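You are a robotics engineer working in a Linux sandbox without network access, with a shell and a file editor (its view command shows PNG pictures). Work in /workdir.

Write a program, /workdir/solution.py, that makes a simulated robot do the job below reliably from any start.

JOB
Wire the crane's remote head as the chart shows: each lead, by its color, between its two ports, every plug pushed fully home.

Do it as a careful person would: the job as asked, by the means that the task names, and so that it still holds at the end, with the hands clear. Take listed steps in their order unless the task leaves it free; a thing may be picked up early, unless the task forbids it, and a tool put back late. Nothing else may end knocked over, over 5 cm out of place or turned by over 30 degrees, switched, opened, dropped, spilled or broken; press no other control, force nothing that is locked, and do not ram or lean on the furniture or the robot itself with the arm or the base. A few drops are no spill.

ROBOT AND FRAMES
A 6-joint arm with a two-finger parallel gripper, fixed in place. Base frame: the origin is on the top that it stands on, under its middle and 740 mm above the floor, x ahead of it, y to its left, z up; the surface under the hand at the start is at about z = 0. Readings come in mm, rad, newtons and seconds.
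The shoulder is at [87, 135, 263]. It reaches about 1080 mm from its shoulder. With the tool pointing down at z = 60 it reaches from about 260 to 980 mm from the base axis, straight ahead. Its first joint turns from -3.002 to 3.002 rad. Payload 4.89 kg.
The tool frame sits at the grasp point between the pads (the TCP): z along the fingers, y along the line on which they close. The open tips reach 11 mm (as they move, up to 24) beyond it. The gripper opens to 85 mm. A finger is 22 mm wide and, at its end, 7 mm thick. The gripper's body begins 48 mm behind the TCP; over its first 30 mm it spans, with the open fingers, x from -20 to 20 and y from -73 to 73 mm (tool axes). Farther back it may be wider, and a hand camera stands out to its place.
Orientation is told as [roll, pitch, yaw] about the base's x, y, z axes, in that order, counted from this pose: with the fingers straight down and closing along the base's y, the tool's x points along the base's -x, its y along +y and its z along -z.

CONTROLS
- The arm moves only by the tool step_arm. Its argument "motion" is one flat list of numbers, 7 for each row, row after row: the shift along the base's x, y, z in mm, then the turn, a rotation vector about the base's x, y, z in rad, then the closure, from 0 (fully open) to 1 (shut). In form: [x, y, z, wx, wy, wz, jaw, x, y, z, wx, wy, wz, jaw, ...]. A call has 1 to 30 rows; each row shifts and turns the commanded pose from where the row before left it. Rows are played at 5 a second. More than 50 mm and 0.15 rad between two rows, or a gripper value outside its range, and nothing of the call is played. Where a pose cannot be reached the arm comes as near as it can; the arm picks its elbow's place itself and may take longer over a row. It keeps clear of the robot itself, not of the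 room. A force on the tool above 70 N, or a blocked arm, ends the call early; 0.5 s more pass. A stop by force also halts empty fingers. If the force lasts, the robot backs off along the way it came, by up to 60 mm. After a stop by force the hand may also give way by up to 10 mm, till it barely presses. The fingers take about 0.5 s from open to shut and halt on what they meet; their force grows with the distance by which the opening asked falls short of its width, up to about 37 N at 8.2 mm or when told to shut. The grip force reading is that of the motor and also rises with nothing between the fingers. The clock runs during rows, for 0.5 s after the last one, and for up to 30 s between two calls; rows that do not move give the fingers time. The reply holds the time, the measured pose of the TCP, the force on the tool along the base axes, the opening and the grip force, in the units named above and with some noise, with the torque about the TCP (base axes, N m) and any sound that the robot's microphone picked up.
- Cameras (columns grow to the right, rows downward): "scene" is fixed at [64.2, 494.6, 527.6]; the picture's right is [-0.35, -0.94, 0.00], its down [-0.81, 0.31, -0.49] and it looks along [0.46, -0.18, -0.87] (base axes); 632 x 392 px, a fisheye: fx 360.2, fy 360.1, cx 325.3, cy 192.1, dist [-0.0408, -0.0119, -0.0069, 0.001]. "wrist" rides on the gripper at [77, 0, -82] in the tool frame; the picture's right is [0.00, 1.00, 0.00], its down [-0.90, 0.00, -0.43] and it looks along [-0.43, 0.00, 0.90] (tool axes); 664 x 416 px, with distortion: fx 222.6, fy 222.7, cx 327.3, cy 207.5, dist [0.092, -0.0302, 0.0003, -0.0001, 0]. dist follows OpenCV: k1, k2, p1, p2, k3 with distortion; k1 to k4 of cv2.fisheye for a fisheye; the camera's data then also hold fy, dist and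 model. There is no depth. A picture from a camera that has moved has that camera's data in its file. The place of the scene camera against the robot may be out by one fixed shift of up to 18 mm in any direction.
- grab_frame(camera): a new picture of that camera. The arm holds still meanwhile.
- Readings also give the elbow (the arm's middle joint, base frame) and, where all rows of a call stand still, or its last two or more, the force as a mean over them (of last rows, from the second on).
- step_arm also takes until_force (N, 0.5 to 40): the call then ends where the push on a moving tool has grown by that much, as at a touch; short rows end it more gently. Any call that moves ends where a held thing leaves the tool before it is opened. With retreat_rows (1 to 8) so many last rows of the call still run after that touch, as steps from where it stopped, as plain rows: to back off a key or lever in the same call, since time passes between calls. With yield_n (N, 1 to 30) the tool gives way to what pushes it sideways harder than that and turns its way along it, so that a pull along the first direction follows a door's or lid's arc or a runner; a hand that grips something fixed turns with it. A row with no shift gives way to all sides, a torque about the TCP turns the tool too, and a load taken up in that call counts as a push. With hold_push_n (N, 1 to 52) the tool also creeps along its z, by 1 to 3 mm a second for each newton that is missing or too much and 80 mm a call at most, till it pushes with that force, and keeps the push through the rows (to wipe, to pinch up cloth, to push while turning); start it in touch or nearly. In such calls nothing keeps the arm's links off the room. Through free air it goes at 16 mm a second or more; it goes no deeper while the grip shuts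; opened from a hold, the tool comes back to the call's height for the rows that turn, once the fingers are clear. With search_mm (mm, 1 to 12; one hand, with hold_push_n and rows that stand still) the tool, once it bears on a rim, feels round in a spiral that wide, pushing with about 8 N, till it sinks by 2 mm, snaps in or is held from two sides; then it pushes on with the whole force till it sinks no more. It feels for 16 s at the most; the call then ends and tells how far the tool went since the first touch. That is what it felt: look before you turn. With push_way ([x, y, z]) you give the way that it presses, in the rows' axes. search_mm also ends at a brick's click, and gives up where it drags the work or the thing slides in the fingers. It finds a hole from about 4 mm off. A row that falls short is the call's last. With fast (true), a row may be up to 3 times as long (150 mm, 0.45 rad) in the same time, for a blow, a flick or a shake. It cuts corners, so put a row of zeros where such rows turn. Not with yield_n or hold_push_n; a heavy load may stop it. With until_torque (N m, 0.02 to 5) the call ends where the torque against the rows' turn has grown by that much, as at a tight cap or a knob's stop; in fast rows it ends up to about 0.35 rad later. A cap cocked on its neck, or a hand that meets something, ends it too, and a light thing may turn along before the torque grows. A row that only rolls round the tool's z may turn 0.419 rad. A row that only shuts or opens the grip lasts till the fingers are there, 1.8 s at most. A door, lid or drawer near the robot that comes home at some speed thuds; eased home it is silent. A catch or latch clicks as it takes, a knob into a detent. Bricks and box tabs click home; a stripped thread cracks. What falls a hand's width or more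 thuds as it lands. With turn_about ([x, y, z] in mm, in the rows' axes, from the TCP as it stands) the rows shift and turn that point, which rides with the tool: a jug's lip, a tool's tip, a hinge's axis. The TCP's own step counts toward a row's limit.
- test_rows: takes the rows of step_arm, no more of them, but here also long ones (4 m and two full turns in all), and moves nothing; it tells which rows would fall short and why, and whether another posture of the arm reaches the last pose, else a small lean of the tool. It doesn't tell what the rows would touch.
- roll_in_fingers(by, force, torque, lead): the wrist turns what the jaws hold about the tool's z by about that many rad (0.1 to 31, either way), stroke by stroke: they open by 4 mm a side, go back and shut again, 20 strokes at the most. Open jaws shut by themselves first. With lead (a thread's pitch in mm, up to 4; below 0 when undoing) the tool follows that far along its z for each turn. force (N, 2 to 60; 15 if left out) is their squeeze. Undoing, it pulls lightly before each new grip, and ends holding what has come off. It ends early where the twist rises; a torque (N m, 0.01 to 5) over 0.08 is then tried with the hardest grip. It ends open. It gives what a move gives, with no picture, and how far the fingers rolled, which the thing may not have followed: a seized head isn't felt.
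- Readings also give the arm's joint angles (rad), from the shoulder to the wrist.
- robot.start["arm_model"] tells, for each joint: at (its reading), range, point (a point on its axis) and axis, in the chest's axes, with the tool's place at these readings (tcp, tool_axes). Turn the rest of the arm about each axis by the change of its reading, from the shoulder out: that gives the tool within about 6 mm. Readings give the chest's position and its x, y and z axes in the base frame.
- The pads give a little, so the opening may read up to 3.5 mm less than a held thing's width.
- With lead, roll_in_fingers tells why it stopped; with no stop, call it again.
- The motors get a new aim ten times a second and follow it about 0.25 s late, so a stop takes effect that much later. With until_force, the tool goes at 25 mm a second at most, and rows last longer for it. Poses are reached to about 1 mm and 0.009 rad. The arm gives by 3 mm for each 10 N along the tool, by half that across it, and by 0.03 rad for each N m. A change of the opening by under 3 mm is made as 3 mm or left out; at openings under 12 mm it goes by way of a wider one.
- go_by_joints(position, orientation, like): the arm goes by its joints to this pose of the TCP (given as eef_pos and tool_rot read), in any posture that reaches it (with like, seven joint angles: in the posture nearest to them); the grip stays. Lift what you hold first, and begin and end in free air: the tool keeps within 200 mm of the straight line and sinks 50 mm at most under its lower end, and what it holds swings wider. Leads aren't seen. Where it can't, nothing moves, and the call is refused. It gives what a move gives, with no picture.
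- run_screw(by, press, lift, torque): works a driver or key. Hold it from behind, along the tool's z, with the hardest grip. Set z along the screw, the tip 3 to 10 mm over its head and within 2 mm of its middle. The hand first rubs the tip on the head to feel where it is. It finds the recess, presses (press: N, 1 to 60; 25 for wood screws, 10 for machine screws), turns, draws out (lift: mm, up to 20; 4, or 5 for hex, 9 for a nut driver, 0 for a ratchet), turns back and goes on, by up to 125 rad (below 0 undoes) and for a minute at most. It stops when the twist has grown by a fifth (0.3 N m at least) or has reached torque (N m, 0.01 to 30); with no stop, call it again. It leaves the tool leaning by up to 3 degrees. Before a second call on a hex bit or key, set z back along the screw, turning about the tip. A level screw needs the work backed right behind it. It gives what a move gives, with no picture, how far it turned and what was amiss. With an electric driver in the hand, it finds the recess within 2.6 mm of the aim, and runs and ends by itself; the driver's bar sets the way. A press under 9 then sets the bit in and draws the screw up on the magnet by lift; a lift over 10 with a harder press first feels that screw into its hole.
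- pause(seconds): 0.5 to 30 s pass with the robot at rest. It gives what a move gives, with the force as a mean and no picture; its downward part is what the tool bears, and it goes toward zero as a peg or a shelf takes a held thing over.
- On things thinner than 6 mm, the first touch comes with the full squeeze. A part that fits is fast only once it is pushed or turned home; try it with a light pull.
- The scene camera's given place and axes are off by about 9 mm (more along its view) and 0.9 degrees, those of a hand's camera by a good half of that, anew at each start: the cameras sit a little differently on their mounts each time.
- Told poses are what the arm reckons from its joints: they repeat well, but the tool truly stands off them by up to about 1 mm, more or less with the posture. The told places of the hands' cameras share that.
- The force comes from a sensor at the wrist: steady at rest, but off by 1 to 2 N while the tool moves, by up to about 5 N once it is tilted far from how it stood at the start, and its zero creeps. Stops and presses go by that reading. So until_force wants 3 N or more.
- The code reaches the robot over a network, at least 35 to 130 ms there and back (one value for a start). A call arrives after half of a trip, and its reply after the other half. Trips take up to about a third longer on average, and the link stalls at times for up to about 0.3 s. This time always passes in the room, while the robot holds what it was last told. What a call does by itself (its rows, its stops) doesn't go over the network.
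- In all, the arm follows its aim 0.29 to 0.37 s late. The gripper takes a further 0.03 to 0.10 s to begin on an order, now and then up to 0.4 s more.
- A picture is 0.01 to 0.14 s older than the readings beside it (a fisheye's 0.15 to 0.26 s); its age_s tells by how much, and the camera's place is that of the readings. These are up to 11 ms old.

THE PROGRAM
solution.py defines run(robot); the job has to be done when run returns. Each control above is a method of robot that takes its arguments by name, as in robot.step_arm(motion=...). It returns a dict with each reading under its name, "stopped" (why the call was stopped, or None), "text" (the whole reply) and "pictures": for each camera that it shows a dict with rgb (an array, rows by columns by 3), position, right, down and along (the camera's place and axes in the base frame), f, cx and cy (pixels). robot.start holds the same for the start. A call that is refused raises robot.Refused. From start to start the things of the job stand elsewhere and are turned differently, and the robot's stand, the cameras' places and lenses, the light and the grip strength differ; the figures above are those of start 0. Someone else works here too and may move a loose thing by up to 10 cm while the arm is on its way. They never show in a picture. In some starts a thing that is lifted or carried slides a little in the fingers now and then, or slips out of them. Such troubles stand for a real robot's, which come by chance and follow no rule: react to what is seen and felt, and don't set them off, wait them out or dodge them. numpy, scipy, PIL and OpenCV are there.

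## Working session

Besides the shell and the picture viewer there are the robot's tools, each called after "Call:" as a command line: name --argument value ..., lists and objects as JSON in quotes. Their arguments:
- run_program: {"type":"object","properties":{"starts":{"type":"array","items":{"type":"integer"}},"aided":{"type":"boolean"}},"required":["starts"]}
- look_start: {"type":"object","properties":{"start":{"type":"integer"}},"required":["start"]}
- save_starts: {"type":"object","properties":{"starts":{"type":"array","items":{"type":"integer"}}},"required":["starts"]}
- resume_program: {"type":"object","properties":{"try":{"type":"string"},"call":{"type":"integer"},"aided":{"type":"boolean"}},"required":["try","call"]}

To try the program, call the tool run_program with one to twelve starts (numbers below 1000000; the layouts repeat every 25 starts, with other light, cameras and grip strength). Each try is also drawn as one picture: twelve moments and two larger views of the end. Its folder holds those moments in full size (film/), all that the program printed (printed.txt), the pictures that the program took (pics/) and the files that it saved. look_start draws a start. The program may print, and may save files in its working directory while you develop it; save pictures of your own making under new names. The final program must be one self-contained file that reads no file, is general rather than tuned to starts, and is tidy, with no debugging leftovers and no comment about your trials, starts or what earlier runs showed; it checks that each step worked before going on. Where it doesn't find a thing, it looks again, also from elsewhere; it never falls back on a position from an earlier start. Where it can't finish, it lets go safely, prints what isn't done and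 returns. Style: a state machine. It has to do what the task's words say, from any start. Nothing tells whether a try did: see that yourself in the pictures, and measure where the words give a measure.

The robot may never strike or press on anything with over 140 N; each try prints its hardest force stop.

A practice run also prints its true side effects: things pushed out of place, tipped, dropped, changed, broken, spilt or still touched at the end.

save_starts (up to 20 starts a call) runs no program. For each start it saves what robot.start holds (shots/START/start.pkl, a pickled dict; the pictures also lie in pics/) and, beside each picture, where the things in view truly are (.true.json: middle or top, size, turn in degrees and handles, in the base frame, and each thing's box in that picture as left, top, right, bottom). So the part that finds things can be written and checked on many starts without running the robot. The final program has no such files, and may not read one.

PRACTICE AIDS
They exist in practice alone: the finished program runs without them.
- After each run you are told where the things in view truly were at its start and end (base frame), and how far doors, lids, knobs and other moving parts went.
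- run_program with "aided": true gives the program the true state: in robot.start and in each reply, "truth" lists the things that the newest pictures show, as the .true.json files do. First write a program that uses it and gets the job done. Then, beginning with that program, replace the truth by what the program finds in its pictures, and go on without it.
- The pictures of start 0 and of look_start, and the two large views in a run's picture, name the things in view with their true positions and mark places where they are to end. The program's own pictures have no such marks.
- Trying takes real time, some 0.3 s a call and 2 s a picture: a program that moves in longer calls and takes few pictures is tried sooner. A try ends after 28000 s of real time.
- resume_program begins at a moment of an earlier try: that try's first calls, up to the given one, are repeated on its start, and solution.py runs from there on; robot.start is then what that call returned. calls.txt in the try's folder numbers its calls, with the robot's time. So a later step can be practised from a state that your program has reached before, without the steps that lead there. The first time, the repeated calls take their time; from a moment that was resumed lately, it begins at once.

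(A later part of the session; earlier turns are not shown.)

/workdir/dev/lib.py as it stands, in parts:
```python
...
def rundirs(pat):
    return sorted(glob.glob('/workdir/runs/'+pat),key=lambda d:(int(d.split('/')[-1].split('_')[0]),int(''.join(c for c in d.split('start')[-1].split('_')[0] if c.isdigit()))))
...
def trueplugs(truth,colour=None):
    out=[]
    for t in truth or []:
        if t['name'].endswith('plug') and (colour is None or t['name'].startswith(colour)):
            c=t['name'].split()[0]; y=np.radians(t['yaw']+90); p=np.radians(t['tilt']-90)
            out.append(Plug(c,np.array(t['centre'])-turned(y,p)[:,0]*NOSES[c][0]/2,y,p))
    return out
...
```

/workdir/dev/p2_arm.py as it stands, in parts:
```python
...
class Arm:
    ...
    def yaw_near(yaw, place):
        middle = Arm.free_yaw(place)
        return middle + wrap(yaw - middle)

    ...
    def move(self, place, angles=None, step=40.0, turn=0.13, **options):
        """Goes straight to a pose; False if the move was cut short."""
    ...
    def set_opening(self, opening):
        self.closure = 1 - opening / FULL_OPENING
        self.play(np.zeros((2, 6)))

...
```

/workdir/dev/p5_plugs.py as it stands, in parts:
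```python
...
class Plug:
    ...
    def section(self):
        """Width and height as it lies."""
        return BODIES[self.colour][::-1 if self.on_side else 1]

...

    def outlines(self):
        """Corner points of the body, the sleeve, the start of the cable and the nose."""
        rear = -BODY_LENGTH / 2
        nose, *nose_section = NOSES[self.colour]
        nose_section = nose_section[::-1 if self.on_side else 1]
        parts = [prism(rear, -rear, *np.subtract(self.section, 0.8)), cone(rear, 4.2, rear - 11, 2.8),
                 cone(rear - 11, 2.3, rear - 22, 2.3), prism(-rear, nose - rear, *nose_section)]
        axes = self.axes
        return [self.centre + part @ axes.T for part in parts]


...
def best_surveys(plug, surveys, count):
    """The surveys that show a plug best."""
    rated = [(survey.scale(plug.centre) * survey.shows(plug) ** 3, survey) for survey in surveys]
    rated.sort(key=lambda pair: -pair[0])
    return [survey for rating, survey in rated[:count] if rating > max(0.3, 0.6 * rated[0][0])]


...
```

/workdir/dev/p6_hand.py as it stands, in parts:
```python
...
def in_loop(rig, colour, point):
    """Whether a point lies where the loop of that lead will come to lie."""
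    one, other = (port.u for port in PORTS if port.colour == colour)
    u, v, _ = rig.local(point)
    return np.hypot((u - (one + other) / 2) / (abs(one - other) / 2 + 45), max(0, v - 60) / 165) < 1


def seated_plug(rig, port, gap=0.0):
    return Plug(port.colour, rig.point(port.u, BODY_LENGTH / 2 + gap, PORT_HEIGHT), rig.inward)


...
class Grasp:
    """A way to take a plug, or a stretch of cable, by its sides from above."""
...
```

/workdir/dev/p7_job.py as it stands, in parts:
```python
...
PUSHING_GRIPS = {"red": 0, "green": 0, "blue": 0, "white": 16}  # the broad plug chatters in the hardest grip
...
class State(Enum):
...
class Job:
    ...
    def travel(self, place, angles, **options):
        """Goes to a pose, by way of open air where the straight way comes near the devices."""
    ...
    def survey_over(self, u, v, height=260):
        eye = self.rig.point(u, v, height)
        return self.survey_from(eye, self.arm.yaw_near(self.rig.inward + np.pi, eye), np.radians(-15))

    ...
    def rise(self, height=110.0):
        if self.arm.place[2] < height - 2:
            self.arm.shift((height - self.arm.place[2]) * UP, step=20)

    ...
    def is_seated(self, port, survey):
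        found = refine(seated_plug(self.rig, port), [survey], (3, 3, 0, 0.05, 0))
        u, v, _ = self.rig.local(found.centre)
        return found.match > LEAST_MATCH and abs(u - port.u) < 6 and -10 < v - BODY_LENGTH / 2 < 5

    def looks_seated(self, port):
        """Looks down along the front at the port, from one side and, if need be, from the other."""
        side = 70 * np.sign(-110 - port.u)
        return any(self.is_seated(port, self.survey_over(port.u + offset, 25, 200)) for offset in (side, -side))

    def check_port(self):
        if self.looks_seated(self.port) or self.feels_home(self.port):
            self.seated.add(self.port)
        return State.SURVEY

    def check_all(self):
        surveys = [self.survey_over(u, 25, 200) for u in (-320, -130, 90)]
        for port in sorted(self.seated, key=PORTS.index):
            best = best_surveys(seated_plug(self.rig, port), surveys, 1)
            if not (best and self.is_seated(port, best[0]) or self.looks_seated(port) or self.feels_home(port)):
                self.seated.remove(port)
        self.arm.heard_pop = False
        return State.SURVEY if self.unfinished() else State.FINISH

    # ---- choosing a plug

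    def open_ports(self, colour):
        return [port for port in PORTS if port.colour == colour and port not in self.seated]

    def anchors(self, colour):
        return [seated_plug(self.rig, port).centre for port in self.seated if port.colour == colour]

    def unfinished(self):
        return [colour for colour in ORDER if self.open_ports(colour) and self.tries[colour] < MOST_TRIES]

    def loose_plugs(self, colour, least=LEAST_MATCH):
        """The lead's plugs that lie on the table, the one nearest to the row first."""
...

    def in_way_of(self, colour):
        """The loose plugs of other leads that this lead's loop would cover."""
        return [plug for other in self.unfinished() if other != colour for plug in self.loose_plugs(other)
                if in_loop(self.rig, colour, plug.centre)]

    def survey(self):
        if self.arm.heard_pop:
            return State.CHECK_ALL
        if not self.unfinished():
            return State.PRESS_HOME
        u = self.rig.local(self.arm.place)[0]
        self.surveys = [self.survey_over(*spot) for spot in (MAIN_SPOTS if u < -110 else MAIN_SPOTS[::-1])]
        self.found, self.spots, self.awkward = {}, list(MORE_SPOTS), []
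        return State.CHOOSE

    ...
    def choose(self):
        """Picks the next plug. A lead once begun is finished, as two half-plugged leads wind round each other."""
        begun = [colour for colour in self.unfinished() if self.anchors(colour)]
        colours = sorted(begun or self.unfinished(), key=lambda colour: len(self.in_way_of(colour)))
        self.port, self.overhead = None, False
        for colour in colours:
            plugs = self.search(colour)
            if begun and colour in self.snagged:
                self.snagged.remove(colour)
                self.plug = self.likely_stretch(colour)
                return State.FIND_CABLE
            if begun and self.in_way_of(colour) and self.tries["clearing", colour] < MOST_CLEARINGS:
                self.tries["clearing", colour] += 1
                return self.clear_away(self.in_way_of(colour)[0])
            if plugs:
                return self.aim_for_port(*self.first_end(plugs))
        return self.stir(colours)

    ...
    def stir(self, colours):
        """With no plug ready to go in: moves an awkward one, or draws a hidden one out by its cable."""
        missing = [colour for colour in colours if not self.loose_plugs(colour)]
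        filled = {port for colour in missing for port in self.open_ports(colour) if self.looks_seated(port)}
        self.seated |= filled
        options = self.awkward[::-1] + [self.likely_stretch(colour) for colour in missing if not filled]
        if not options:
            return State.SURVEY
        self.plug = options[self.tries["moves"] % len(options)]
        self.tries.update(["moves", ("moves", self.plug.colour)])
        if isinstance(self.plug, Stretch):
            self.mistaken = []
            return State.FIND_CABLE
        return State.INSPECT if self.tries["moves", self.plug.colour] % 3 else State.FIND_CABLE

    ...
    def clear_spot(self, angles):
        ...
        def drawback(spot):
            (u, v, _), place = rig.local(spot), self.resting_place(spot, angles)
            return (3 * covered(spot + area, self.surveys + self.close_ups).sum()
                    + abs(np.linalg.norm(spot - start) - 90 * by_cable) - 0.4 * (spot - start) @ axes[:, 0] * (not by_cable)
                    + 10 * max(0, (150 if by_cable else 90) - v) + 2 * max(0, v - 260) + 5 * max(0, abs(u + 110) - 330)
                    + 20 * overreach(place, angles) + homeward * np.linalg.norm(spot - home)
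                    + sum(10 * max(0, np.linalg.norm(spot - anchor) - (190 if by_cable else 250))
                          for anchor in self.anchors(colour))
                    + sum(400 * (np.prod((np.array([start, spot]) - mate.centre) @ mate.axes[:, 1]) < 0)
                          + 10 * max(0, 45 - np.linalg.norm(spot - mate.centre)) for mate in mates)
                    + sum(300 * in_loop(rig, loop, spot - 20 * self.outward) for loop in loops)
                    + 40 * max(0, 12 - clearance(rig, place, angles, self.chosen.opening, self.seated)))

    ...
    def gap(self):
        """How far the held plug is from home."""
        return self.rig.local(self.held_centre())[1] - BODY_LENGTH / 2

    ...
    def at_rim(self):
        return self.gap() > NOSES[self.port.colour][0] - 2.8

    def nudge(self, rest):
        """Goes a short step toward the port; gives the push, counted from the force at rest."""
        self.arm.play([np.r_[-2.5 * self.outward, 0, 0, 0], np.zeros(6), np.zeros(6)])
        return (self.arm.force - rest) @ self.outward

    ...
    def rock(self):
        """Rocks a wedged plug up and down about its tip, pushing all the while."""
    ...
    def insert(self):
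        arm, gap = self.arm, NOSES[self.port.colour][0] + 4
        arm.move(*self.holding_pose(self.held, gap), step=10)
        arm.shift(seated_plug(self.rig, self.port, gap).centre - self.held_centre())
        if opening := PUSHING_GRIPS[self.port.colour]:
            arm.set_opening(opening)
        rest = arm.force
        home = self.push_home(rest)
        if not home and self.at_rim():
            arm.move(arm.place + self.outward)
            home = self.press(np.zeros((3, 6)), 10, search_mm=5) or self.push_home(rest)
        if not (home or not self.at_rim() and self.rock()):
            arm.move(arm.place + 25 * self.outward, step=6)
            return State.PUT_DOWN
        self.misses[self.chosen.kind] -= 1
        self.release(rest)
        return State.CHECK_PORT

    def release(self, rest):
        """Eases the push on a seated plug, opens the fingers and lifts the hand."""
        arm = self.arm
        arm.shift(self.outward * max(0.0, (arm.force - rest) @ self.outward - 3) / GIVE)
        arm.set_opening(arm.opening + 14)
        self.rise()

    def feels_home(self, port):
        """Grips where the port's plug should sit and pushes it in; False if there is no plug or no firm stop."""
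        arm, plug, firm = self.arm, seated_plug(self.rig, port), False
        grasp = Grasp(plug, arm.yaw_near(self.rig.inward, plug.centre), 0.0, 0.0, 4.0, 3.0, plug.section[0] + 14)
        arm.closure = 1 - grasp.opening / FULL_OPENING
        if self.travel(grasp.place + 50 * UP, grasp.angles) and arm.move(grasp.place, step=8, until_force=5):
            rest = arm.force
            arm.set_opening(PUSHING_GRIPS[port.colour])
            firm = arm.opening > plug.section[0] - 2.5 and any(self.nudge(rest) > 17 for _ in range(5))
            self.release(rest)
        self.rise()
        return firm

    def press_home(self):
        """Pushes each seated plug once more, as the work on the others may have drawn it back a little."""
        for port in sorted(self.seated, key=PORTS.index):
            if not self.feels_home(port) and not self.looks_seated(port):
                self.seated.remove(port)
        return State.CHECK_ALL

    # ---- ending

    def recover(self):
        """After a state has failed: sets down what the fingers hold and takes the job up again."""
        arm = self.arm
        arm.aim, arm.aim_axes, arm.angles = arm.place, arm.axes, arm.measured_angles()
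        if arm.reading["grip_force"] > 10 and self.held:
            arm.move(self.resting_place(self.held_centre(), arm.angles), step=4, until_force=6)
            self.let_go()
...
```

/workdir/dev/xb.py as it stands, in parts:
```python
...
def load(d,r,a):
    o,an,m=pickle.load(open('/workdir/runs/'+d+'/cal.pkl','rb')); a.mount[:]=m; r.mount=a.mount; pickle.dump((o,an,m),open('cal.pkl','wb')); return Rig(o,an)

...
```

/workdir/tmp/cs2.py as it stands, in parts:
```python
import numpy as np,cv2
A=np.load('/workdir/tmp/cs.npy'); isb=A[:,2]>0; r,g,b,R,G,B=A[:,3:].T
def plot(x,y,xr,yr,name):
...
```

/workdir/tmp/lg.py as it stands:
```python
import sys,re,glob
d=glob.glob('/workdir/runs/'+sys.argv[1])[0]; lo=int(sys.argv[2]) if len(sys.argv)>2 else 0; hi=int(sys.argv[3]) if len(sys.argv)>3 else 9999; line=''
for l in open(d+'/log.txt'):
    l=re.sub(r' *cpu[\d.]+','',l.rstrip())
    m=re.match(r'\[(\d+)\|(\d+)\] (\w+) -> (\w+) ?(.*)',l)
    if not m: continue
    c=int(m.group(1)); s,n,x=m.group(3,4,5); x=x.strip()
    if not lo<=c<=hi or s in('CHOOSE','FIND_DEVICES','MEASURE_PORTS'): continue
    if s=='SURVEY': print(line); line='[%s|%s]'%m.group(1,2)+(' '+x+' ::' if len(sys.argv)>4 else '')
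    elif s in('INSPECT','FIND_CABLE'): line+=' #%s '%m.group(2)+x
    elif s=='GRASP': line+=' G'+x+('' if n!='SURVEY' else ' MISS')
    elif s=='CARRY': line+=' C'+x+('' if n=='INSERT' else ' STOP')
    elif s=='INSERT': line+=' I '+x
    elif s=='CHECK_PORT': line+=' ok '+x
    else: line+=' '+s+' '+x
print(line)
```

Call:
run_program --starts '[130,135,129,147]' --aided true

```text
start 130: the program ran to its end; ended at 784 s after 507 calls; force stops 0; side effects: none; picture: runs/039_start130/film.png
truly, at the start (base frame, mm): red lead middle [678.0, 345.0, 4.0]; red plug middle [563.0, 357.0, 7.0], turned 95.0 degrees; red plug middle [571.0, 306.0, 7.0], turned 96.0 degrees; green lead middle [671.0, 359.0, 4.0]; green plug middle [581.0, 453.0, 7.0], turned 61.0 degrees; green plug middle [548.0, 410.0, 7.0], turned 53.0 degrees; blue lead middle [252.0, 334.0, 3.0]; blue plug middle [341.0, 430.0, 7.0], turned -54.0 degrees; blue plug middle [371.0, 388.0, 7.0], turned -54.0 degrees; white lead middle [347.0, 342.0, 4.0]; white plug middle [462.0, 364.0, 7.0], turned -98.0 degrees; white plug middle [455.0, 312.0, 7.0], turned -98.0 degrees
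truly, at the end (base frame, mm): red lead middle [752.0, 350.0, 22.0]; red plug middle [700.0, 242.0, 40.0], turned -180.0 degrees; red plug middle [805.0, 242.0, 40.0], turned -180.0 degrees; green lead middle [565.0, 362.0, 20.0]; green plug middle [485.0, 240.0, 40.0], turned -180.0 degrees; green plug middle [640.0, 240.0, 40.0], turned -180.0 degrees; blue lead middle [501.0, 362.0, 25.0]; blue plug middle [425.0, 240.0, 40.0], turned 0.0 degrees; blue plug middle [580.0, 240.0, 40.0], turned 0.0 degrees; white lead middle [278.0, 322.0, 27.0]; white plug middle [365.0, 242.0, 40.0], turned -180.0 degrees; white plug middle [250.0, 242.0, 40.0], turned -180.0 degrees
R R W b:park W G G b:tip B B | 8 {}

start 135: the program ran to its end; ended at 838 s after 515 calls; force stops 0; side effects: none; picture: runs/039_start135/film.png
truly, at the start (base frame, mm): red lead middle [293.0, -830.0, 3.0]; red plug middle [363.0, -744.0, 7.0], turned -33.0 degrees; red plug middle [320.0, -716.0, 7.0], turned -33.0 degrees; green lead middle [350.0, -709.0, 7.0]; green plug middle [334.0, -639.0, 7.0], turned -28.0 degrees; green plug middle [288.0, -614.0, 7.0], turned -28.0 degrees; blue lead middle [449.0, -298.0, 3.0]; blue plug middle [450.0, -429.0, 7.0], turned 169.0 degrees; blue plug middle [399.0, -419.0, 7.0], turned 169.0 degrees; white lead middle [389.0, -459.0, 3.0]; white plug middle [359.0, -570.0, 6.0], turned 152.0 degrees; white plug middle [313.0, -546.0, 6.0], turned 152.0 degrees
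truly, at the end (base frame, mm): red lead middle [348.0, -806.0, 23.0]; green lead middle [350.0, -583.0, 25.0]; green plug middle [239.0, -535.0, 40.0], turned 90.0 degrees; green plug middle [239.0, -690.0, 40.0], turned 90.0 degrees; blue lead middle [361.0, -554.0, 19.0]; blue plug middle [239.0, -630.0, 40.0], turned 90.0 degrees; blue plug middle [239.0, -475.0, 40.0], turned 90.0 degrees; white lead middle [349.0, -357.0, 21.0]; white plug middle [242.0, -415.0, 40.0], turned 90.0 degrees; white plug middle [242.0, -300.0, 40.0], turned 90.0 degrees
R r:bad R W b:park W srch G G B B | 8 {}

start 129: the program ran to its end; ended at 752 s after 498 calls; force stops 0; side effects: none; picture: runs/039_start129/film.png
truly, at the start (base frame, mm): red lead middle [827.0, 310.0, 3.0]; red plug middle [735.0, 379.0, 7.0], turned 66.0 degrees; red plug middle [714.0, 331.0, 7.0], turned 66.0 degrees; green lead middle [711.0, 384.0, 3.0]; green plug middle [582.0, 410.0, 7.0], turned 90.0 degrees; green plug middle [582.0, 358.0, 7.0], turned 90.0 degrees; blue lead middle [261.0, 356.0, 3.0]; blue plug middle [389.0, 387.0, 7.0], turned -88.0 degrees; blue plug middle [391.0, 335.0, 7.0], turned -88.0 degrees; white lead middle [400.0, 334.0, 3.0]; white plug middle [514.0, 349.0, 7.0], turned -96.0 degrees; white plug middle [509.0, 298.0, 7.0], turned -95.0 degrees; wiring chart middle [541.0, -20.0, 183.0], turned 180.0 degrees
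truly, at the end (base frame, mm): red lead middle [752.0, 350.0, 22.0]; green lead middle [565.0, 362.0, 20.0]; green plug middle [485.0, 239.0, 40.0], turned 180.0 degrees; green plug middle [640.0, 239.0, 40.0], turned -180.0 degrees; blue lead middle [501.0, 362.0, 25.0]; blue plug middle [425.0, 239.0, 40.0], turned 0.0 degrees; blue plug middle [580.0, 239.0, 40.0], turned 0.0 degrees; white lead middle [306.0, 349.0, 21.0]; white plug middle [365.0, 242.0, 40.0], turned -180.0 degrees; white plug middle [250.0, 242.0, 40.0], turned 180.0 degrees
R R W b:park W g:lost G G B B | 8 {'left the': 1}

start 147: the program ran to its end; ended at 1302 s after 869 calls; force stops 0; side effects: none; picture: runs/039_start147/film.png
truly, at the start (base frame, mm): red lead middle [364.0, -764.0, 3.0]; red plug middle [344.0, -647.0, 7.0], turned 36.0 degrees; red plug middle [302.0, -678.0, 7.0], turned 36.0 degrees; green lead middle [421.0, -855.0, 3.0]; green plug middle [467.0, -732.0, 7.0], turned -9.0 degrees; green plug middle [415.0, -723.0, 7.0], turned -9.0 degrees; blue lead middle [401.0, -347.0, 4.0]; blue plug middle [404.0, -478.0, 7.0], turned 170.0 degrees; blue plug middle [353.0, -469.0, 7.0], turned 168.0 degrees; white lead middle [367.0, -459.0, 3.0]; white plug middle [384.0, -572.0, 7.0], turned 175.0 degrees; white plug middle [332.0, -568.0, 7.0], turned 175.0 degrees; wiring chart middle [-18.0, -586.0, 183.0], turned 89.0 degrees
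truly, at the end (base frame, mm): red lead middle [347.0, -820.0, 22.0]; red plug middle [241.0, -750.0, 40.0], turned 90.0 degrees; red plug middle [241.0, -855.0, 40.0], turned 90.0 degrees; green lead middle [362.0, -614.0, 19.0]; green plug middle [239.0, -535.0, 40.0], turned 90.0 degrees; green plug middle [239.0, -690.0, 40.0], turned 90.0 degrees; blue lead middle [338.0, -504.0, 25.0]; blue plug middle [239.0, -630.0, 40.0], turned 90.0 degrees; blue plug middle [239.0, -475.0, 40.0], turned 90.0 degrees; white lead middle [333.0, -377.0, 23.0]; white plug middle [242.0, -300.0, 39.0], turned 90.0 degrees; white plug middle [242.0, -415.0, 40.0], turned 90.0 degrees
R R W w:? w:tug w:mv w:POPPED w:? w:miss w:? w:notug srch rock w:noins w:? w:tug w:mv w:bad W G G B B feel-390:0 b:POPPED w:tip w:tug w:mv W | 8 {'pop': 1, 'left the': 1}
```

```bash
cd /workdir && python tmp/lg.py 039_start147 0 9999 v | cut -c1-420; python tmp/lg.py 039_start130 100 9999 v| cut -c1-300
```

```text
[33|16] R(-7,76) R(-38,117) W(-127,102) W(-122,153) G(42,184) G(50,235) B(-230,124) B(-221,174) :: #20 R(-7,75,7) h-53 m0.84 >165 {L0 b4 op28 sw53 f6 c15} Gw13.2 C(-0.5,-0.2,0.4) p0 I 0.1:13 ok 
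[75|26] R(18,119) W(-127,102) W(-122,153) G(54,194) G(50,238) B(-230,124) B(-221,174) :: #29 R(18,119,7) h-46 m0.84 >60 {L0 b4 op28 sw46 f0 c60} Gw12.8 C(0.0,-0.4,-0.1) p0 I 0.4:9S ok 
[113|35] W(-127,102) W(-122,153) G(54,194) G(49,238) B(-230,124) B(-221,174) :: #39 W(-126,102,7) h85 m0.78 p-1 >-390 {L0 b4 op36 sw-85 f0 c26} Gw20.8 C(-0.3,-0.6,-0.1) p2 I -0.6:13 ok 
[153|45] W(-233,152) G(54,194) G(49,238) B(-233,126) B(-219,175) :: #54 W(-233,152,7) h-105 m0.60 ERR(7,-5,-0) dy-170 tp0 >-275 #59 Wc(-401,114,26) h9 >aside {L0 b0 op22 f0 c40} Gw3.1 PUT_DOWN to(-354,179)
[198|62]  :: CHECK_ALL seated?60 True m0.64(0,-3,0) true(0,0,0) seated?-390 False m0.02(11,-8,0) true(13,10,-30)
[212|69] W(-241,156) G(54,194) G(49,238) B(-233,126) B(-220,175) :: #72 W(-239,157,7) h65 m0.81 >-275 {none of 288} #75 W(-239,157,7) h66 m0.82 >aside {L25 r13 b18 op30 f424 c17} Gw30.0 MISS
[239|79] W(-232,175) G(54,194) G(49,238) B(-233,126) B(-215,191) :: #82 W(-230,174,5) h75 m0.65 p6 ERR(0,-1,-2) dy0 tp0 >-275 {none of 160} #85 W(-232,175,7) h74 m0.74 >aside {none of 0}
[257|88] W(-232,175) G(54,194) G(49,238) B(-233,126) B(-215,191) :: #92 W(-230,174,8) h76 m0.66 p2 >-275 {FL-33 r-7 b8 hi op36 sw-76 f145 c41} Gw21.2 C(-0.9,-1.7,-1.4) p-1 y-5 I 10.5:-0 8.9:2 8.5:8 8.3:14 srch-13.9 -13.8:7 r-12.0 r-13.8 r-15.3 r-13.7 r-12.0 r-13.8 r-15.4 r-13.9 r-12.2 r-13.7 r-15.5 r-13.8 PUT_DOWN 
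[309|97] W(-367,24) G(54,194) G(49,238) B(-227,119) B(-182,179) :: #100 W(-367,24,7) h163 m0.72 p-8 ERR(2,1,-2) dy178 tp0 >-275 {none of 120} #103 W(-366,26,7) h-12 m0.86 >aside {none of 320} #106 Wc(-264,58,18) h-7 >aside {L0 b0 op22 f61 c30} Gw2.3 PUT_DOWN to(-443,187)
[346|109] W(-495,137) G(55,194) G(50,238) B(-226,121) B(-217,195) :: #112 W(-492,133,10) h-53 m0.85 p-13 ERR(1,-1,1) dy-1 tp-10 >-275 {FL-18 r13 b10 op30 sw53 f106 c35} Gw22.5 PUT_DOWN to(-435,115)
[370|116] W(-499,169) G(55,194) G(50,238) B(-226,121) B(-217,195) :: #119 W(-499,167,7) h-53 m0.61 p1 >-275 {FL-33 b0 op36 sw53 f0 c84} Gw21.2 C(-0.4,-0.4,-0.6) p-1 I -1.3:18 ok seated?-275 False m0.25(0,1,0) true(0,0,0)
[411|126] G(54,194) G(50,238) B(-226,121) B(-211,191) :: #130 G(55,194,7) h-67 m0.89 ERR(-3,1,0) dy0 tp0 >0 {FL-18 b2 op30 sw67 f0 c83} Gw14.7 C(3.0,0.3,0.3) p0 I 2.5:14 ok 
[452|136] G(-9,274) B(-227,121) B(-211,191) :: #139 G(-9,274,7) h-119 m0.85 >-155 {FL-33 b0 op30 sw119 f0 c90} Gw15.1 C(0.4,-0.1,0.1) p0 I 0.5:11S ok 
[490|145] B(-226,121) B(-211,192) :: #149 B(-225,121,7) h80 m0.84 >-215 {L0 b4 op30 sw-80 f1 c24} Gw15.1 C(1.4,0.4,0.3) p0 I 1.0:13 ok 
[531|155] B(-200,191) :: #158 B(-198,191,7) h94 m0.83 >-60 {L0 b4 op30 sw-94 f0 c43} Gw15.1 C(1.1,0.5,-0.1) p0 I 1.3:12S ok 
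[569|164]  :: PRESS_HOME seated?-390 False m0.00(10,-9,0) true(115,0,0) seated?-390 False m0.01(-12,-9,0) true(115,0,0) CHECK_ALL seated?-275 False m0.47(0,2,0) true(0,0,0)
[665|177] W(-320,138) :: #180 W(-321,138,7) h-107 m0.78 ERR(4,6,-4) dy-82 tp0 >-390 {FL0 b12 op36 sw107 f0 c25} Gw13.2 PUT_DOWN to(-377,136) TIP
[691|184]  :: #195 Wc(-282,134,6) h-94 >aside {L0 b0 op22 f0 c29} Gw2.3 PUT_DOWN to(-346,181)
[734|198] W(-400,163) :: #202 W(-396,162,9) h-85 m0.83 p-9 ERR(-0,0,1) dy-0 tp-6 >-390 {FL0 b4 op36 sw85 f0 c52} Gw21.2 C(0.9,0.3,-0.9) p3 I 0.4:17 ok 
[774|208]  :: PRESS_HOME  CHECK_ALL seated?60 True m0.61(0,-5,0) true(0,0,0) seated?-275 True m0.64(0,1,0) true(0,0,0) FINISH 
 ok 
[113|37] W(-189,82) W(-183,133) G(-50,168) G(-34,220) B(-276,152) B(-306,194) :: #41 W(-189,82,7) h82 m0.89 >-390 {L0 b4 op36 sw-82 f0 c15} Gw20.9 C(0.8,-0.3,0.1) p0 I -1.7:10(-0,-6) ok 
[153|47] W(-184,133) G(-50,168) G(-34,220) B(-276,152) B(-307,194) :: #51 B(-275,153,7) h125 m0.80 >aside HIGH {L-25 b2 op30 f46 c77} Gw15.3 PARK lane(-272,310)>(8,310)
[182|55] W(-186,131) G(-50,168) G(-34,220) B(-289,258) B(-2,312) :: #58 W(-186,132,7) h91 m0.84 >-275 {L0 b4 op36 sw-91 f1 c25} Gw21.1 C(0.3,-0.2,-0.3) p0 I -0.1:17 ok 
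[221|64] G(-50,168) G(-34,221) B(-290,259) B(-2,312) :: #68 G(-50,168,7) h-99 m0.72 >0 {FL-33 b0 op30 sw99 f0 c42} Gw14.8 C(0.2,-0.9,0.5) p0 I 0.2:9S ok 
[261|74] G(-34,221) B(-290,259) B(-2,312) :: #78 G(-36,220,7) h-96 m0.81 >-155 {FL-33 b0 op30 sw96 f0 c98} Gw15.3 C(0.5,-1.0,0.8) p0 I 0.4:11S ok seated?-155 True m0.62(0,-6,0) true(-0,0,0)
[301|84] B(-290,259) B(-2,313) :: #90 B(-290,258,7) h-55 m0.78 ERR(12,-5,-1) dy141 tp0 >-215 {FL-33 b0 op30 sw55 f0 c171} Gw14.0 PUT_DOWN to(-370,258) TIP
[333|94] B(-359,247) B(-12,345) :: #98 B(-358,247,7) h-55 m0.82 ERR(15,-0,0) dy180 tp0 >-215 {FL-33 b0 op30 sw55 f0 c160} Gw14.8 C(14.2,-0.1,0.9) p0 y-180 I 1.6:12S ok seated?-215 True m0.61(1,-1,0) true(-0,-13,0)
[373|104]  :: #108 B(-19,339,7) h129 m0.75 ERR(14,0,0) dy180 tp0 >-60 {L0 b4 op30 sw-129 f0 c160} Gw14.8 C(13.8,-0.0,0.7) p0 y-180 I 1.0:14 ok 
[413|114]  :: PRESS_HOME  CHECK_ALL seated?-155 True m0.63(-0,-3,0) true(-0,0,0) seated?-215 True m0.62(0,-1,0) true(-0,-13,0) FINISH 
```

```bash
cd /workdir && cat > tmp/ed.py <<'E'
class Ed:
    def __init__(s,f): s.f=f; s.s=open(f).read()
    def rep(s,a,b,new):
        i=s.s.index(a); j=s.s.index(b,i); s.s=s.s[:i]+new+s.s[j:]
    def sub(s,a,b):
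        assert s.s.count(a)==1,(s.s.count(a),a); s.s=s.s.replace(a,b)
    def save(s): open(s.f,'w').write(s.s)
E
python - <<'E'
import sys; sys.path.insert(0,'/workdir/tmp')
from ed import Ed
e=Ed('dev/p7_job.py')
e.rep("    def looks_seated(self","    # ---- choosing a plug",'''    def looks_seated(self, port):
        """Looks down along the front at the port, a little from the side."""
        return self.is_seated(port, self.survey_over(port.u + 70 * np.sign(-110 - port.u), 25, 200))

    def check_port(self):
        if self.looks_seated(self.port) or self.feels_home(self.port):
            self.seated.add(self.port)
        return State.SURVEY

    def check_all(self):
        """Looks along the row, and feels for each plug that doesn't show in its port."""
        surveys = [self.survey_over(u, 25, 200) for u in (-320, -130, 90)]
        for port in sorted(self.seated, key=PORTS.index):
            best = best_surveys(seated_plug(self.rig, port), surveys, 1)
            if not (best and self.is_seated(port, best[0]) or self.feels_home(port)):
                self.seated.remove(port)
        self.arm.heard_pop = False
        return State.SURVEY if self.unfinished() else State.FINISH

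''')
e.rep("    def feels_home(self","    # ---- ending",'''    def feels_home(self, port):
        """Grips where the port's plug should sit and pushes it to a firm stop; where it can't grip, it looks."""
        arm, plug = self.arm, seated_plug(self.rig, port)
        grasp = Grasp(plug, arm.yaw_near(self.rig.inward, plug.centre), 0.0, 0.0, 4.0, 3.0, plug.section[0] + 14)
        arm.closure = 1 - grasp.opening / FULL_OPENING
        if not (self.travel(grasp.place + 50 * UP, grasp.angles) and arm.move(grasp.place, step=8, until_force=5)):
            self.rise()
            return self.looks_seated(port)
        rest = arm.force
        arm.set_opening(PUSHING_GRIPS[port.colour])
        firm = arm.opening > plug.section[0] - 2.5 and any(self.nudge(rest) > 17 for _ in range(6))
        self.release(rest)
        return firm

    def press_home(self):
        """Pushes each seated plug once more, as the work on the others may have drawn it back a little."""
        self.seated = {port for port in PORTS if port in self.seated and self.feels_home(port)}
        return State.CHECK_ALL

''')
e.sub("for port in self.open_ports(colour) if self.looks_seated(port)}","for port in self.open_ports(colour) if self.feels_home(port)}")
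e.rep("    def in_way_of(self","    def survey(self",'''    def in_way_of(self, colour):
        """The loose plugs of other leads that lie on this lead's cable, or where its loop will come to lie."""
        return [plug for other in self.unfinished() if other != colour for plug in self.loose_plugs(other)
                if in_loop(self.rig, colour, plug.centre) or any(own.trails_by(plug) for own in self.loose_plugs(colour))]

''')
e.sub("            if begun and self.in_way_of(colour) and","            if plugs and self.in_way_of(colour) and")
e.sub('''                    + sum(10 * max(0, np.linalg.norm(spot - anchor) - (190 if by_cable else 250))
                          for anchor in self.anchors(colour))
''','''                    + sum(10 * max(0, np.linalg.norm(spot - anchor) - (np.linalg.norm(start - anchor) if by_cable else 250))
                          for anchor in self.anchors(colour))
''')
e.sub("        if not (home or not self.at_rim() and self.rock()):","        if not (home or not self.at_rim() and self.gap() > -5 and self.rock()):")
e.save()
e=Ed('dev/p5_plugs.py')
e.sub('''    def outlines(self):''','''    def trails_by(self, other):
        """Whether the other plug lies close to the line along which this one's cable sets out."""
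        ahead, beside, _ = (other.centre - self.centre) @ self.axes
        return -170 < ahead < 25 and abs(beside) < 36

    def outlines(self):''')
e.save()
E
cat > tmp/plan.py <<'E'
import sys; sys.path.insert(0,'/workdir')
from dev.lib import *
best={}
for d in rundirs('0*start*'):
    if os.path.exists(d+'/meta.pkl') and os.path.exists(d+'/cal.pkl') and 'from' not in d and not d.endswith('037_start135'):
        meta=pickle.load(open(d+'/meta.pkl','rb'))
        T=[m['truth'] for m in meta[:20] if m['truth'] and len(trueplugs(m['truth']))==8]
        if meta[0]['tag'].startswith('FIND') and T: best[int(d.split('start')[-1])%25]=(d,T[0])
for k in sorted(best):
    d,T=best[k]; o,a,m=pickle.load(open(d+'/cal.pkl','rb')); rig=Rig(o,a); P=trueplugs(T); left=['red','white','green','blue']; out=[]
    def way(c): return [p for p in P if p.colour!=c and p.colour in left and (in_loop(rig,c,p.centre) or any(q.trails_by(p) for q in P if q.colour==c))]
    while left:
        c=min(left,key=lambda c:len(way(c)))
        while way(c):
            b=way(c)[0].colour; out.append('park-'+b); P=[p for p in P if p.colour!=b]
        left.remove(c); out.append(c[0].upper())
    print(k,' '.join(out))
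E
python tmp/plan.py
```

```text
0 R W G B
1 R park-blue W G B
2 R W G B
3 R park-blue W G B
4 R park-blue W G B
5 R park-blue W G B
6 R W G B
7 R W G B
8 R W G B
9 R W B G
10 R park-blue W G B
11 R park-blue W G B
12 R W G B
13 R W G B
14 W park-green R B G
15 R park-blue W G B
16 R W G B
17 R park-blue W G B
18 R W G B
19 R park-blue W G B
20 W park-green R G B
21 R W G B
22 park-green R park-blue W G B
23 R W G B
24 R W B G
```

Call:
run_program --starts '[147,139,145,151,153,161,140,142,144]' --aided true

```text
start 147: the program ran to its end; ended at 1129 s after 640 calls; force stops 0; side effects: none; picture: runs/040_start147/film.png
truly, at the start (base frame, mm): red lead middle [364.0, -764.0, 3.0]; red plug middle [344.0, -647.0, 7.0], turned 36.0 degrees; red plug middle [302.0, -678.0, 7.0], turned 36.0 degrees; green lead middle [421.0, -855.0, 3.0]; green plug middle [467.0, -732.0, 7.0], turned -9.0 degrees; green plug middle [415.0, -723.0, 7.0], turned -9.0 degrees; blue lead middle [401.0, -347.0, 4.0]; blue plug middle [404.0, -478.0, 7.0], turned 170.0 degrees; blue plug middle [353.0, -469.0, 7.0], turned 168.0 degrees; white lead middle [367.0, -459.0, 3.0]; white plug middle [384.0, -572.0, 7.0], turned 175.0 degrees; white plug middle [332.0, -568.0, 7.0], turned 175.0 degrees; wiring chart middle [-18.0, -586.0, 183.0], turned 89.0 degrees
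truly, at the end (base frame, mm): red lead middle [347.0, -820.0, 22.0]; red plug middle [241.0, -750.0, 40.0], turned 90.0 degrees; red plug middle [241.0, -855.0, 40.0], turned 90.0 degrees; green lead middle [362.0, -612.0, 19.0]; green plug middle [239.0, -535.0, 40.0], turned 90.0 degrees; green plug middle [240.0, -690.0, 40.0], turned 90.0 degrees; blue lead middle [348.0, -553.0, 21.0]; blue plug middle [239.0, -475.0, 40.0], turned 90.0 degrees; blue plug middle [239.0, -630.0, 40.0], turned 90.0 degrees; white lead middle [349.0, -357.0, 20.0]; white plug middle [242.0, -415.0, 40.0], turned 90.0 degrees; white plug middle [242.0, -300.0, 39.0], turned 90.0 degrees
g:park R R b:park W W hook b:park G hook b:park rock G B B feel165:1 feel60:1 feel0:1 feel-60:1 feel-155:1 feel-215:1 feel-275:1 feel-390:1 | 8 {}

start 139: the program ran to its end; ended at 2455 s after 1373 calls; force stops 0; side effects: none; picture: runs/040_start139/film.png
truly, at the start (base frame, mm): red lead middle [393.0, -731.0, 3.0]; red plug middle [358.0, -622.0, 7.0], turned 31.0 degrees; red plug middle [313.0, -648.0, 7.0], turned 30.0 degrees; green lead middle [394.0, -804.0, 5.0]; green plug middle [481.0, -706.0, 7.0], turned -29.0 degrees; green plug middle [437.0, -679.0, 7.0], turned -32.0 degrees; blue lead middle [426.0, -487.0, 3.0]; blue plug middle [452.0, -615.0, 7.0], turned -180.0 degrees; blue plug middle [400.0, -615.0, 7.0], turned -180.0 degrees; white lead middle [346.0, -322.0, 3.0]; white plug middle [327.0, -435.0, 7.0], turned 157.0 degrees; white plug middle [279.0, -414.0, 7.0], turned 157.0 degrees
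truly, at the end (base frame, mm): red lead middle [350.0, -802.0, 22.0]; red plug middle [241.0, -750.0, 40.0], turned 90.0 degrees; red plug middle [241.0, -855.0, 40.0], turned 90.0 degrees; green lead middle [409.0, -629.0, 11.0]; green plug middle [239.0, -690.0, 40.0], turned 90.0 degrees; green plug middle [458.0, -608.0, 11.0], turned -166.0 degrees; blue lead middle [381.0, -641.0, 11.0]; blue plug middle [239.0, -630.0, 40.0], turned 90.0 degrees; blue plug middle [362.0, -503.0, 9.0], turned 5.0 degrees; white lead middle [349.0, -357.0, 20.0]; white plug middle [241.0, -415.0, 40.0], turned 90.0 degrees; white plug middle [241.0, -300.0, 39.0], turned 90.0 degrees
srch rock w:noins w:POPPED W W g:park R R hook B^ g:park g:park b:tip b:tip b:tip b:tip b:tip b:tip b:tip b:tip b:tip b:tip b:tip b:tip b:tip b:tip b:tip rock g:noins feel165:1 feel60:1 feel-60:1 feel-275:1 feel-390:1 g:POPPED G g:snag g:tug g:mv g:tip g:tip g:tip g:tip g:tip g:tip g:tip g:tip g:tip feel165:1 feel60:1 feel0:1 feel-60:1 feel-275:1 feel-390:1 | 6 {'pop': 2}

start 145: the program ran to its end; ended at 1693 s after 1040 calls; force stops 0; side effects: none; picture: runs/040_start145/film.png
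truly, at the start (base frame, mm): red lead middle [682.0, 269.0, 5.0]; red plug middle [587.0, 322.0, 7.0], turned 65.0 degrees; red plug middle [565.0, 275.0, 7.0], turned 65.0 degrees; green lead middle [816.0, 358.0, 3.0]; green plug middle [704.0, 428.0, 7.0], turned 70.0 degrees; green plug middle [686.0, 379.0, 7.0], turned 70.0 degrees; blue lead middle [330.0, 379.0, 4.0]; blue plug middle [444.0, 436.0, 7.0], turned -83.0 degrees; blue plug middle [465.0, 387.0, 7.0], turned -79.0 degrees; white lead middle [372.0, 352.0, 3.0]; white plug middle [486.0, 333.0, 7.0], turned -113.0 degrees; white plug middle [465.0, 285.0, 7.0], turned -113.0 degrees; wiring chart middle [605.0, -14.0, 183.0], turned 178.0 degrees
truly, at the end (base frame, mm): red lead middle [741.0, 349.0, 22.0]; red plug middle [700.0, 242.0, 40.0], turned 180.0 degrees; red plug middle [805.0, 242.0, 40.0], turned 180.0 degrees; green lead middle [561.0, 346.0, 69.0]; green plug middle [640.0, 240.0, 40.0], turned 0.0 degrees; green plug middle [485.0, 240.0, 40.0], turned 0.0 degrees; blue lead middle [501.0, 362.0, 24.0]; blue plug middle [425.0, 240.0, 40.0], turned 0.0 degrees; blue plug middle [580.0, 240.0, 40.0], turned 0.0 degrees; white lead middle [397.0, 379.0, 16.0]; white plug middle [369.0, 488.0, 11.0], turned 159.0 degrees; white plug middle [468.0, 466.0, 7.0], turned 143.0 degrees
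w:lost b:park w:? w:noins b:tip b:park! w:tip b:park w:miss w:miss w:miss w:miss w:miss w:miss w:miss w:miss w:miss w:miss w:miss w:miss w:miss g:park R R G G B B feel165:1 feel60:1 feel0:1 feel-60:1 feel-155:1 feel-215:1 | 6 {'thud': 2, 'left the': 1}

start 151: the program ran to its end; ended at 1113 s after 699 calls; force stops 0; side effects: none; picture: runs/040_start151/film.png
truly, at the start (base frame, mm): red lead middle [246.0, -721.0, 3.0]; red plug middle [238.0, -606.0, 7.0], turned 17.0 degrees; red plug middle [188.0, -622.0, 7.0], turned 17.0 degrees; green lead middle [394.0, -791.0, 3.0]; green plug middle [392.0, -659.0, 7.0], turned 12.0 degrees; green plug middle [341.0, -670.0, 7.0], turned 12.0 degrees; blue lead middle [323.0, -379.0, 3.0]; blue plug middle [301.0, -508.0, 7.0], turned 159.0 degrees; blue plug middle [253.0, -490.0, 7.0], turned 159.0 degrees; white lead middle [335.0, -470.0, 10.0]; white plug middle [349.0, -583.0, 7.0], turned 169.0 degrees; white plug middle [298.0, -573.0, 7.0], turned 169.0 degrees
truly, at the end (base frame, mm): red lead middle [250.0, -803.0, 22.0]; red plug middle [141.0, -750.0, 40.0], turned 90.0 degrees; red plug middle [141.0, -855.0, 40.0], turned 90.0 degrees; green lead middle [262.0, -614.0, 20.0]; green plug middle [139.0, -535.0, 40.0], turned 90.0 degrees; green plug middle [139.0, -690.0, 40.0], turned 90.0 degrees; blue lead middle [259.0, -544.0, 29.0]; blue plug middle [139.0, -475.0, 40.0], turned -90.0 degrees; blue plug middle [139.0, -630.0, 40.0], turned -90.0 degrees; white lead middle [247.0, -348.0, 24.0]; white plug middle [142.0, -415.0, 40.0], turned 90.0 degrees; white plug middle [142.0, -300.0, 39.0], turned 90.0 degrees
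R R b:park w:bad W W G G B rock b:noins feel165:1 feel60:1 feel0:1 feel-155:1 feel-215:1 feel-275:1 feel-390:1 b:POPPED B feel165:1 feel60:1 feel0:1 feel-60:1 feel-155:1 feel-215:1 feel-275:1 feel-390:1 | 8 {'pop': 1}

start 153: the program ran to its end; ended at 1019 s after 611 calls; force stops 0; side effects: none; picture: runs/040_start153/film.png
truly, at the start (base frame, mm): red lead middle [758.0, -333.0, 3.0]; red plug middle [711.0, -228.0, 7.0], turned 37.0 degrees; red plug middle [669.0, -259.0, 7.0], turned 37.0 degrees; green lead middle [620.0, -215.0, 3.0]; green plug middle [559.0, -164.0, 7.0], turned 15.0 degrees; green plug middle [509.0, -177.0, 7.0], turned 15.0 degrees; blue lead middle [462.0, 38.0, 3.0]; blue plug middle [587.0, -2.0, 7.0], turned -119.0 degrees; blue plug middle [562.0, -47.0, 7.0], turned -119.0 degrees; white lead middle [552.0, -58.0, 3.0]; white plug middle [657.0, -97.0, 7.0], turned -157.0 degrees; white plug middle [609.0, -117.0, 7.0], turned -157.0 degrees; wiring chart middle [336.0, -418.0, 183.0], turned 136.0 degrees
truly, at the end (base frame, mm): red lead middle [744.0, -320.0, 22.0]; red plug middle [630.0, -360.0, 40.0], turned 135.0 degrees; red plug middle [704.0, -434.0, 40.0], turned 135.0 degrees; green lead middle [589.0, -164.0, 19.0]; green plug middle [477.0, -209.0, 40.0], turned 135.0 degrees; green plug middle [587.0, -319.0, 40.0], turned 135.0 degrees; blue lead middle [574.0, -135.0, 17.0]; blue plug middle [544.0, -276.0, 40.0], turned 135.0 degrees; blue plug middle [435.0, -167.0, 40.0], turned 135.0 degrees; white lead middle [393.0, 6.0, 22.0]; white plug middle [394.0, -123.0, 39.0], turned 135.0 degrees; white plug middle [312.0, -42.0, 40.0], turned 135.0 degrees
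R R b:park b:park w:noins srch rock G G B B W W feel165:1 feel60:1 feel0:1 feel-60:1 feel-155:1 feel-215:1 feel-275:1 feel-390:1 | 8 {}

start 161: the program ran to its end; ended at 974 s after 598 calls; force stops 0; side effects: none; picture: runs/040_start161/film.png
truly, at the start (base frame, mm): red lead middle [325.0, -862.0, 4.0]; red plug middle [331.0, -747.0, 7.0], turned 9.0 degrees; red plug middle [281.0, -756.0, 7.0], turned 8.0 degrees; green lead middle [327.0, -759.0, 3.0]; green plug middle [365.0, -634.0, 7.0], turned -5.0 degrees; green plug middle [313.0, -629.0, 7.0], turned -5.0 degrees; blue lead middle [385.0, -283.0, 3.0]; blue plug middle [431.0, -405.0, 7.0], turned -171.0 degrees; blue plug middle [380.0, -414.0, 7.0], turned -171.0 degrees; white lead middle [381.0, -473.0, 3.0]; white plug middle [441.0, -573.0, 7.0], turned 174.0 degrees; white plug middle [390.0, -568.0, 7.0], turned 174.0 degrees; wiring chart middle [-19.0, -570.0, 183.0], turned 90.0 degrees
truly, at the end (base frame, mm): red lead middle [350.0, -802.0, 22.0]; red plug middle [241.0, -750.0, 40.0], turned 90.0 degrees; red plug middle [241.0, -855.0, 40.0], turned 90.0 degrees; green lead middle [358.0, -626.0, 20.0]; green plug middle [239.0, -535.0, 40.0], turned 90.0 degrees; green plug middle [239.0, -690.0, 40.0], turned 90.0 degrees; blue lead middle [348.0, -556.0, 22.0]; blue plug middle [239.0, -475.0, 40.0], turned 90.0 degrees; blue plug middle [239.0, -630.0, 40.0], turned 90.0 degrees; white lead middle [342.0, -332.0, 22.0]; white plug middle [242.0, -415.0, 40.0], turned 90.0 degrees; white plug middle [242.0, -300.0, 40.0], turned 90.0 degrees
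R R b:park W W G G hook srch rock B^ b:tip b:tip B feel165:1 feel60:1 feel0:1 feel-60:1 feel-155:1 feel-215:1 feel-275:1 feel-390:1 | 8 {}

start 140: the program ran to its end; ended at 1053 s after 681 calls; force stops 0; side effects: none; picture: runs/040_start140/film.png
truly, at the start (base frame, mm): red lead middle [303.0, -865.0, 3.0]; red plug middle [379.0, -778.0, 6.0], turned -28.0 degrees; red plug middle [333.0, -754.0, 6.0], turned -28.0 degrees; green lead middle [433.0, -835.0, 3.0]; green plug middle [456.0, -706.0, 7.0], turned 1.0 degrees; green plug middle [404.0, -707.0, 7.0], turned 1.0 degrees; blue lead middle [283.0, -381.0, 4.0]; blue plug middle [353.0, -484.0, 7.0], turned -146.0 degrees; blue plug middle [310.0, -513.0, 7.0], turned -146.0 degrees; white lead middle [305.0, -495.0, 3.0]; white plug middle [336.0, -606.0, 6.0], turned -178.0 degrees; white plug middle [284.0, -608.0, 6.0], turned -178.0 degrees; wiring chart middle [-19.0, -570.0, 183.0], turned 90.0 degrees
truly, at the end (base frame, mm): red lead middle [350.0, -803.0, 21.0]; red plug middle [241.0, -750.0, 40.0], turned 90.0 degrees; red plug middle [241.0, -855.0, 40.0], turned 90.0 degrees; green lead middle [362.0, -614.0, 20.0]; green plug middle [239.0, -535.0, 40.0], turned 90.0 degrees; green plug middle [239.0, -690.0, 40.0], turned 90.0 degrees; blue lead middle [360.0, -564.0, 21.0]; blue plug middle [239.0, -630.0, 40.0], turned 90.0 degrees; blue plug middle [239.0, -475.0, 40.0], turned 90.0 degrees; white lead middle [349.0, -357.0, 21.0]; white plug middle [242.0, -415.0, 40.0], turned 90.0 degrees; white plug middle [242.0, -300.0, 40.0], turned 90.0 degrees
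rock R srch r:noins R hook b:park srch w:noins W w:noins W G G B B feel165:1 feel60:1 feel0:1 feel-60:1 feel-155:1 feel-215:1 feel-275:1 feel-390:1 | 8 {}

start 142: the program ran to its end; ended at 1025 s after 651 calls; force stops 0; side effects: none; picture: runs/040_start142/film.png
truly, at the start (base frame, mm): red lead middle [288.0, -849.0, 3.0]; red plug middle [344.0, -749.0, 7.0], turned -18.0 degrees; red plug middle [295.0, -734.0, 7.0], turned -18.0 degrees; green lead middle [430.0, -826.0, 3.0]; green plug middle [464.0, -699.0, 7.0], turned -4.0 degrees; green plug middle [412.0, -696.0, 7.0], turned -4.0 degrees; blue lead middle [414.0, -367.0, 3.0]; blue plug middle [495.0, -471.0, 7.0], turned -154.0 degrees; blue plug middle [448.0, -494.0, 7.0], turned -154.0 degrees; white lead middle [401.0, -463.0, 4.0]; white plug middle [413.0, -577.0, 7.0], turned 172.0 degrees; white plug middle [361.0, -570.0, 7.0], turned 172.0 degrees; wiring chart middle [-19.0, -570.0, 183.0], turned 90.0 degrees
truly, at the end (base frame, mm): red lead middle [338.0, -810.0, 36.0]; red plug middle [241.0, -750.0, 40.0], turned -90.0 degrees; red plug middle [241.0, -855.0, 40.0], turned -90.0 degrees; green lead middle [361.0, -615.0, 19.0]; green plug middle [239.0, -535.0, 40.0], turned 90.0 degrees; green plug middle [239.0, -690.0, 40.0], turned 90.0 degrees; blue lead middle [337.0, -508.0, 27.0]; blue plug middle [240.0, -475.0, 40.0], turned 90.0 degrees; blue plug middle [239.0, -630.0, 40.0], turned 90.0 degrees; white lead middle [337.0, -393.0, 28.0]; white plug middle [242.0, -415.0, 40.0], turned 90.0 degrees; white plug middle [242.0, -300.0, 40.0], turned 90.0 degrees
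R r:? r:tug r:mv feel165:0 r:POPPED R R b:park W W G G B rock B feel165:1 feel60:1 feel0:1 feel-60:1 feel-155:1 feel-215:1 feel-275:1 feel-390:1 | 8 {'pop': 1}

start 144: the program ran to its end; ended at 911 s after 564 calls; force stops 0; side effects: none; picture: runs/040_start144/film.png
truly, at the start (base frame, mm): red lead middle [290.0, -826.0, 3.0]; red plug middle [341.0, -723.0, 6.0], turned -14.0 degrees; red plug middle [290.0, -710.0, 6.0], turned -14.0 degrees; green lead middle [464.0, -822.0, 3.0]; green plug middle [478.0, -691.0, 7.0], turned 5.0 degrees; green plug middle [426.0, -696.0, 7.0], turned 5.0 degrees; blue lead middle [324.0, -346.0, 3.0]; blue plug middle [402.0, -444.0, 7.0], turned -143.0 degrees; blue plug middle [361.0, -475.0, 7.0], turned -143.0 degrees; white lead middle [371.0, -498.0, 7.0]; white plug middle [339.0, -599.0, 6.0], turned 147.0 degrees; white plug middle [295.0, -571.0, 6.0], turned 147.0 degrees
truly, at the end (base frame, mm): red lead middle [349.0, -803.0, 22.0]; red plug middle [240.0, -750.0, 40.0], turned 90.0 degrees; red plug middle [241.0, -855.0, 40.0], turned 90.0 degrees; green lead middle [361.0, -614.0, 20.0]; green plug middle [238.0, -535.0, 40.0], turned 90.0 degrees; green plug middle [239.0, -690.0, 40.0], turned 90.0 degrees; blue lead middle [346.0, -550.0, 22.0]; blue plug middle [238.0, -475.0, 40.0], turned 90.0 degrees; blue plug middle [239.0, -630.0, 40.0], turned 90.0 degrees; white lead middle [342.0, -359.0, 19.0]; white plug middle [240.0, -415.0, 40.0], turned 90.0 degrees; white plug middle [241.0, -300.0, 39.0], turned 90.0 degrees
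R R b:park W W G G b:tip B B feel165:1 feel60:1 feel0:1 feel-60:1 feel-155:1 feel-215:1 feel-275:1 feel-390:1 | 8 {}
```

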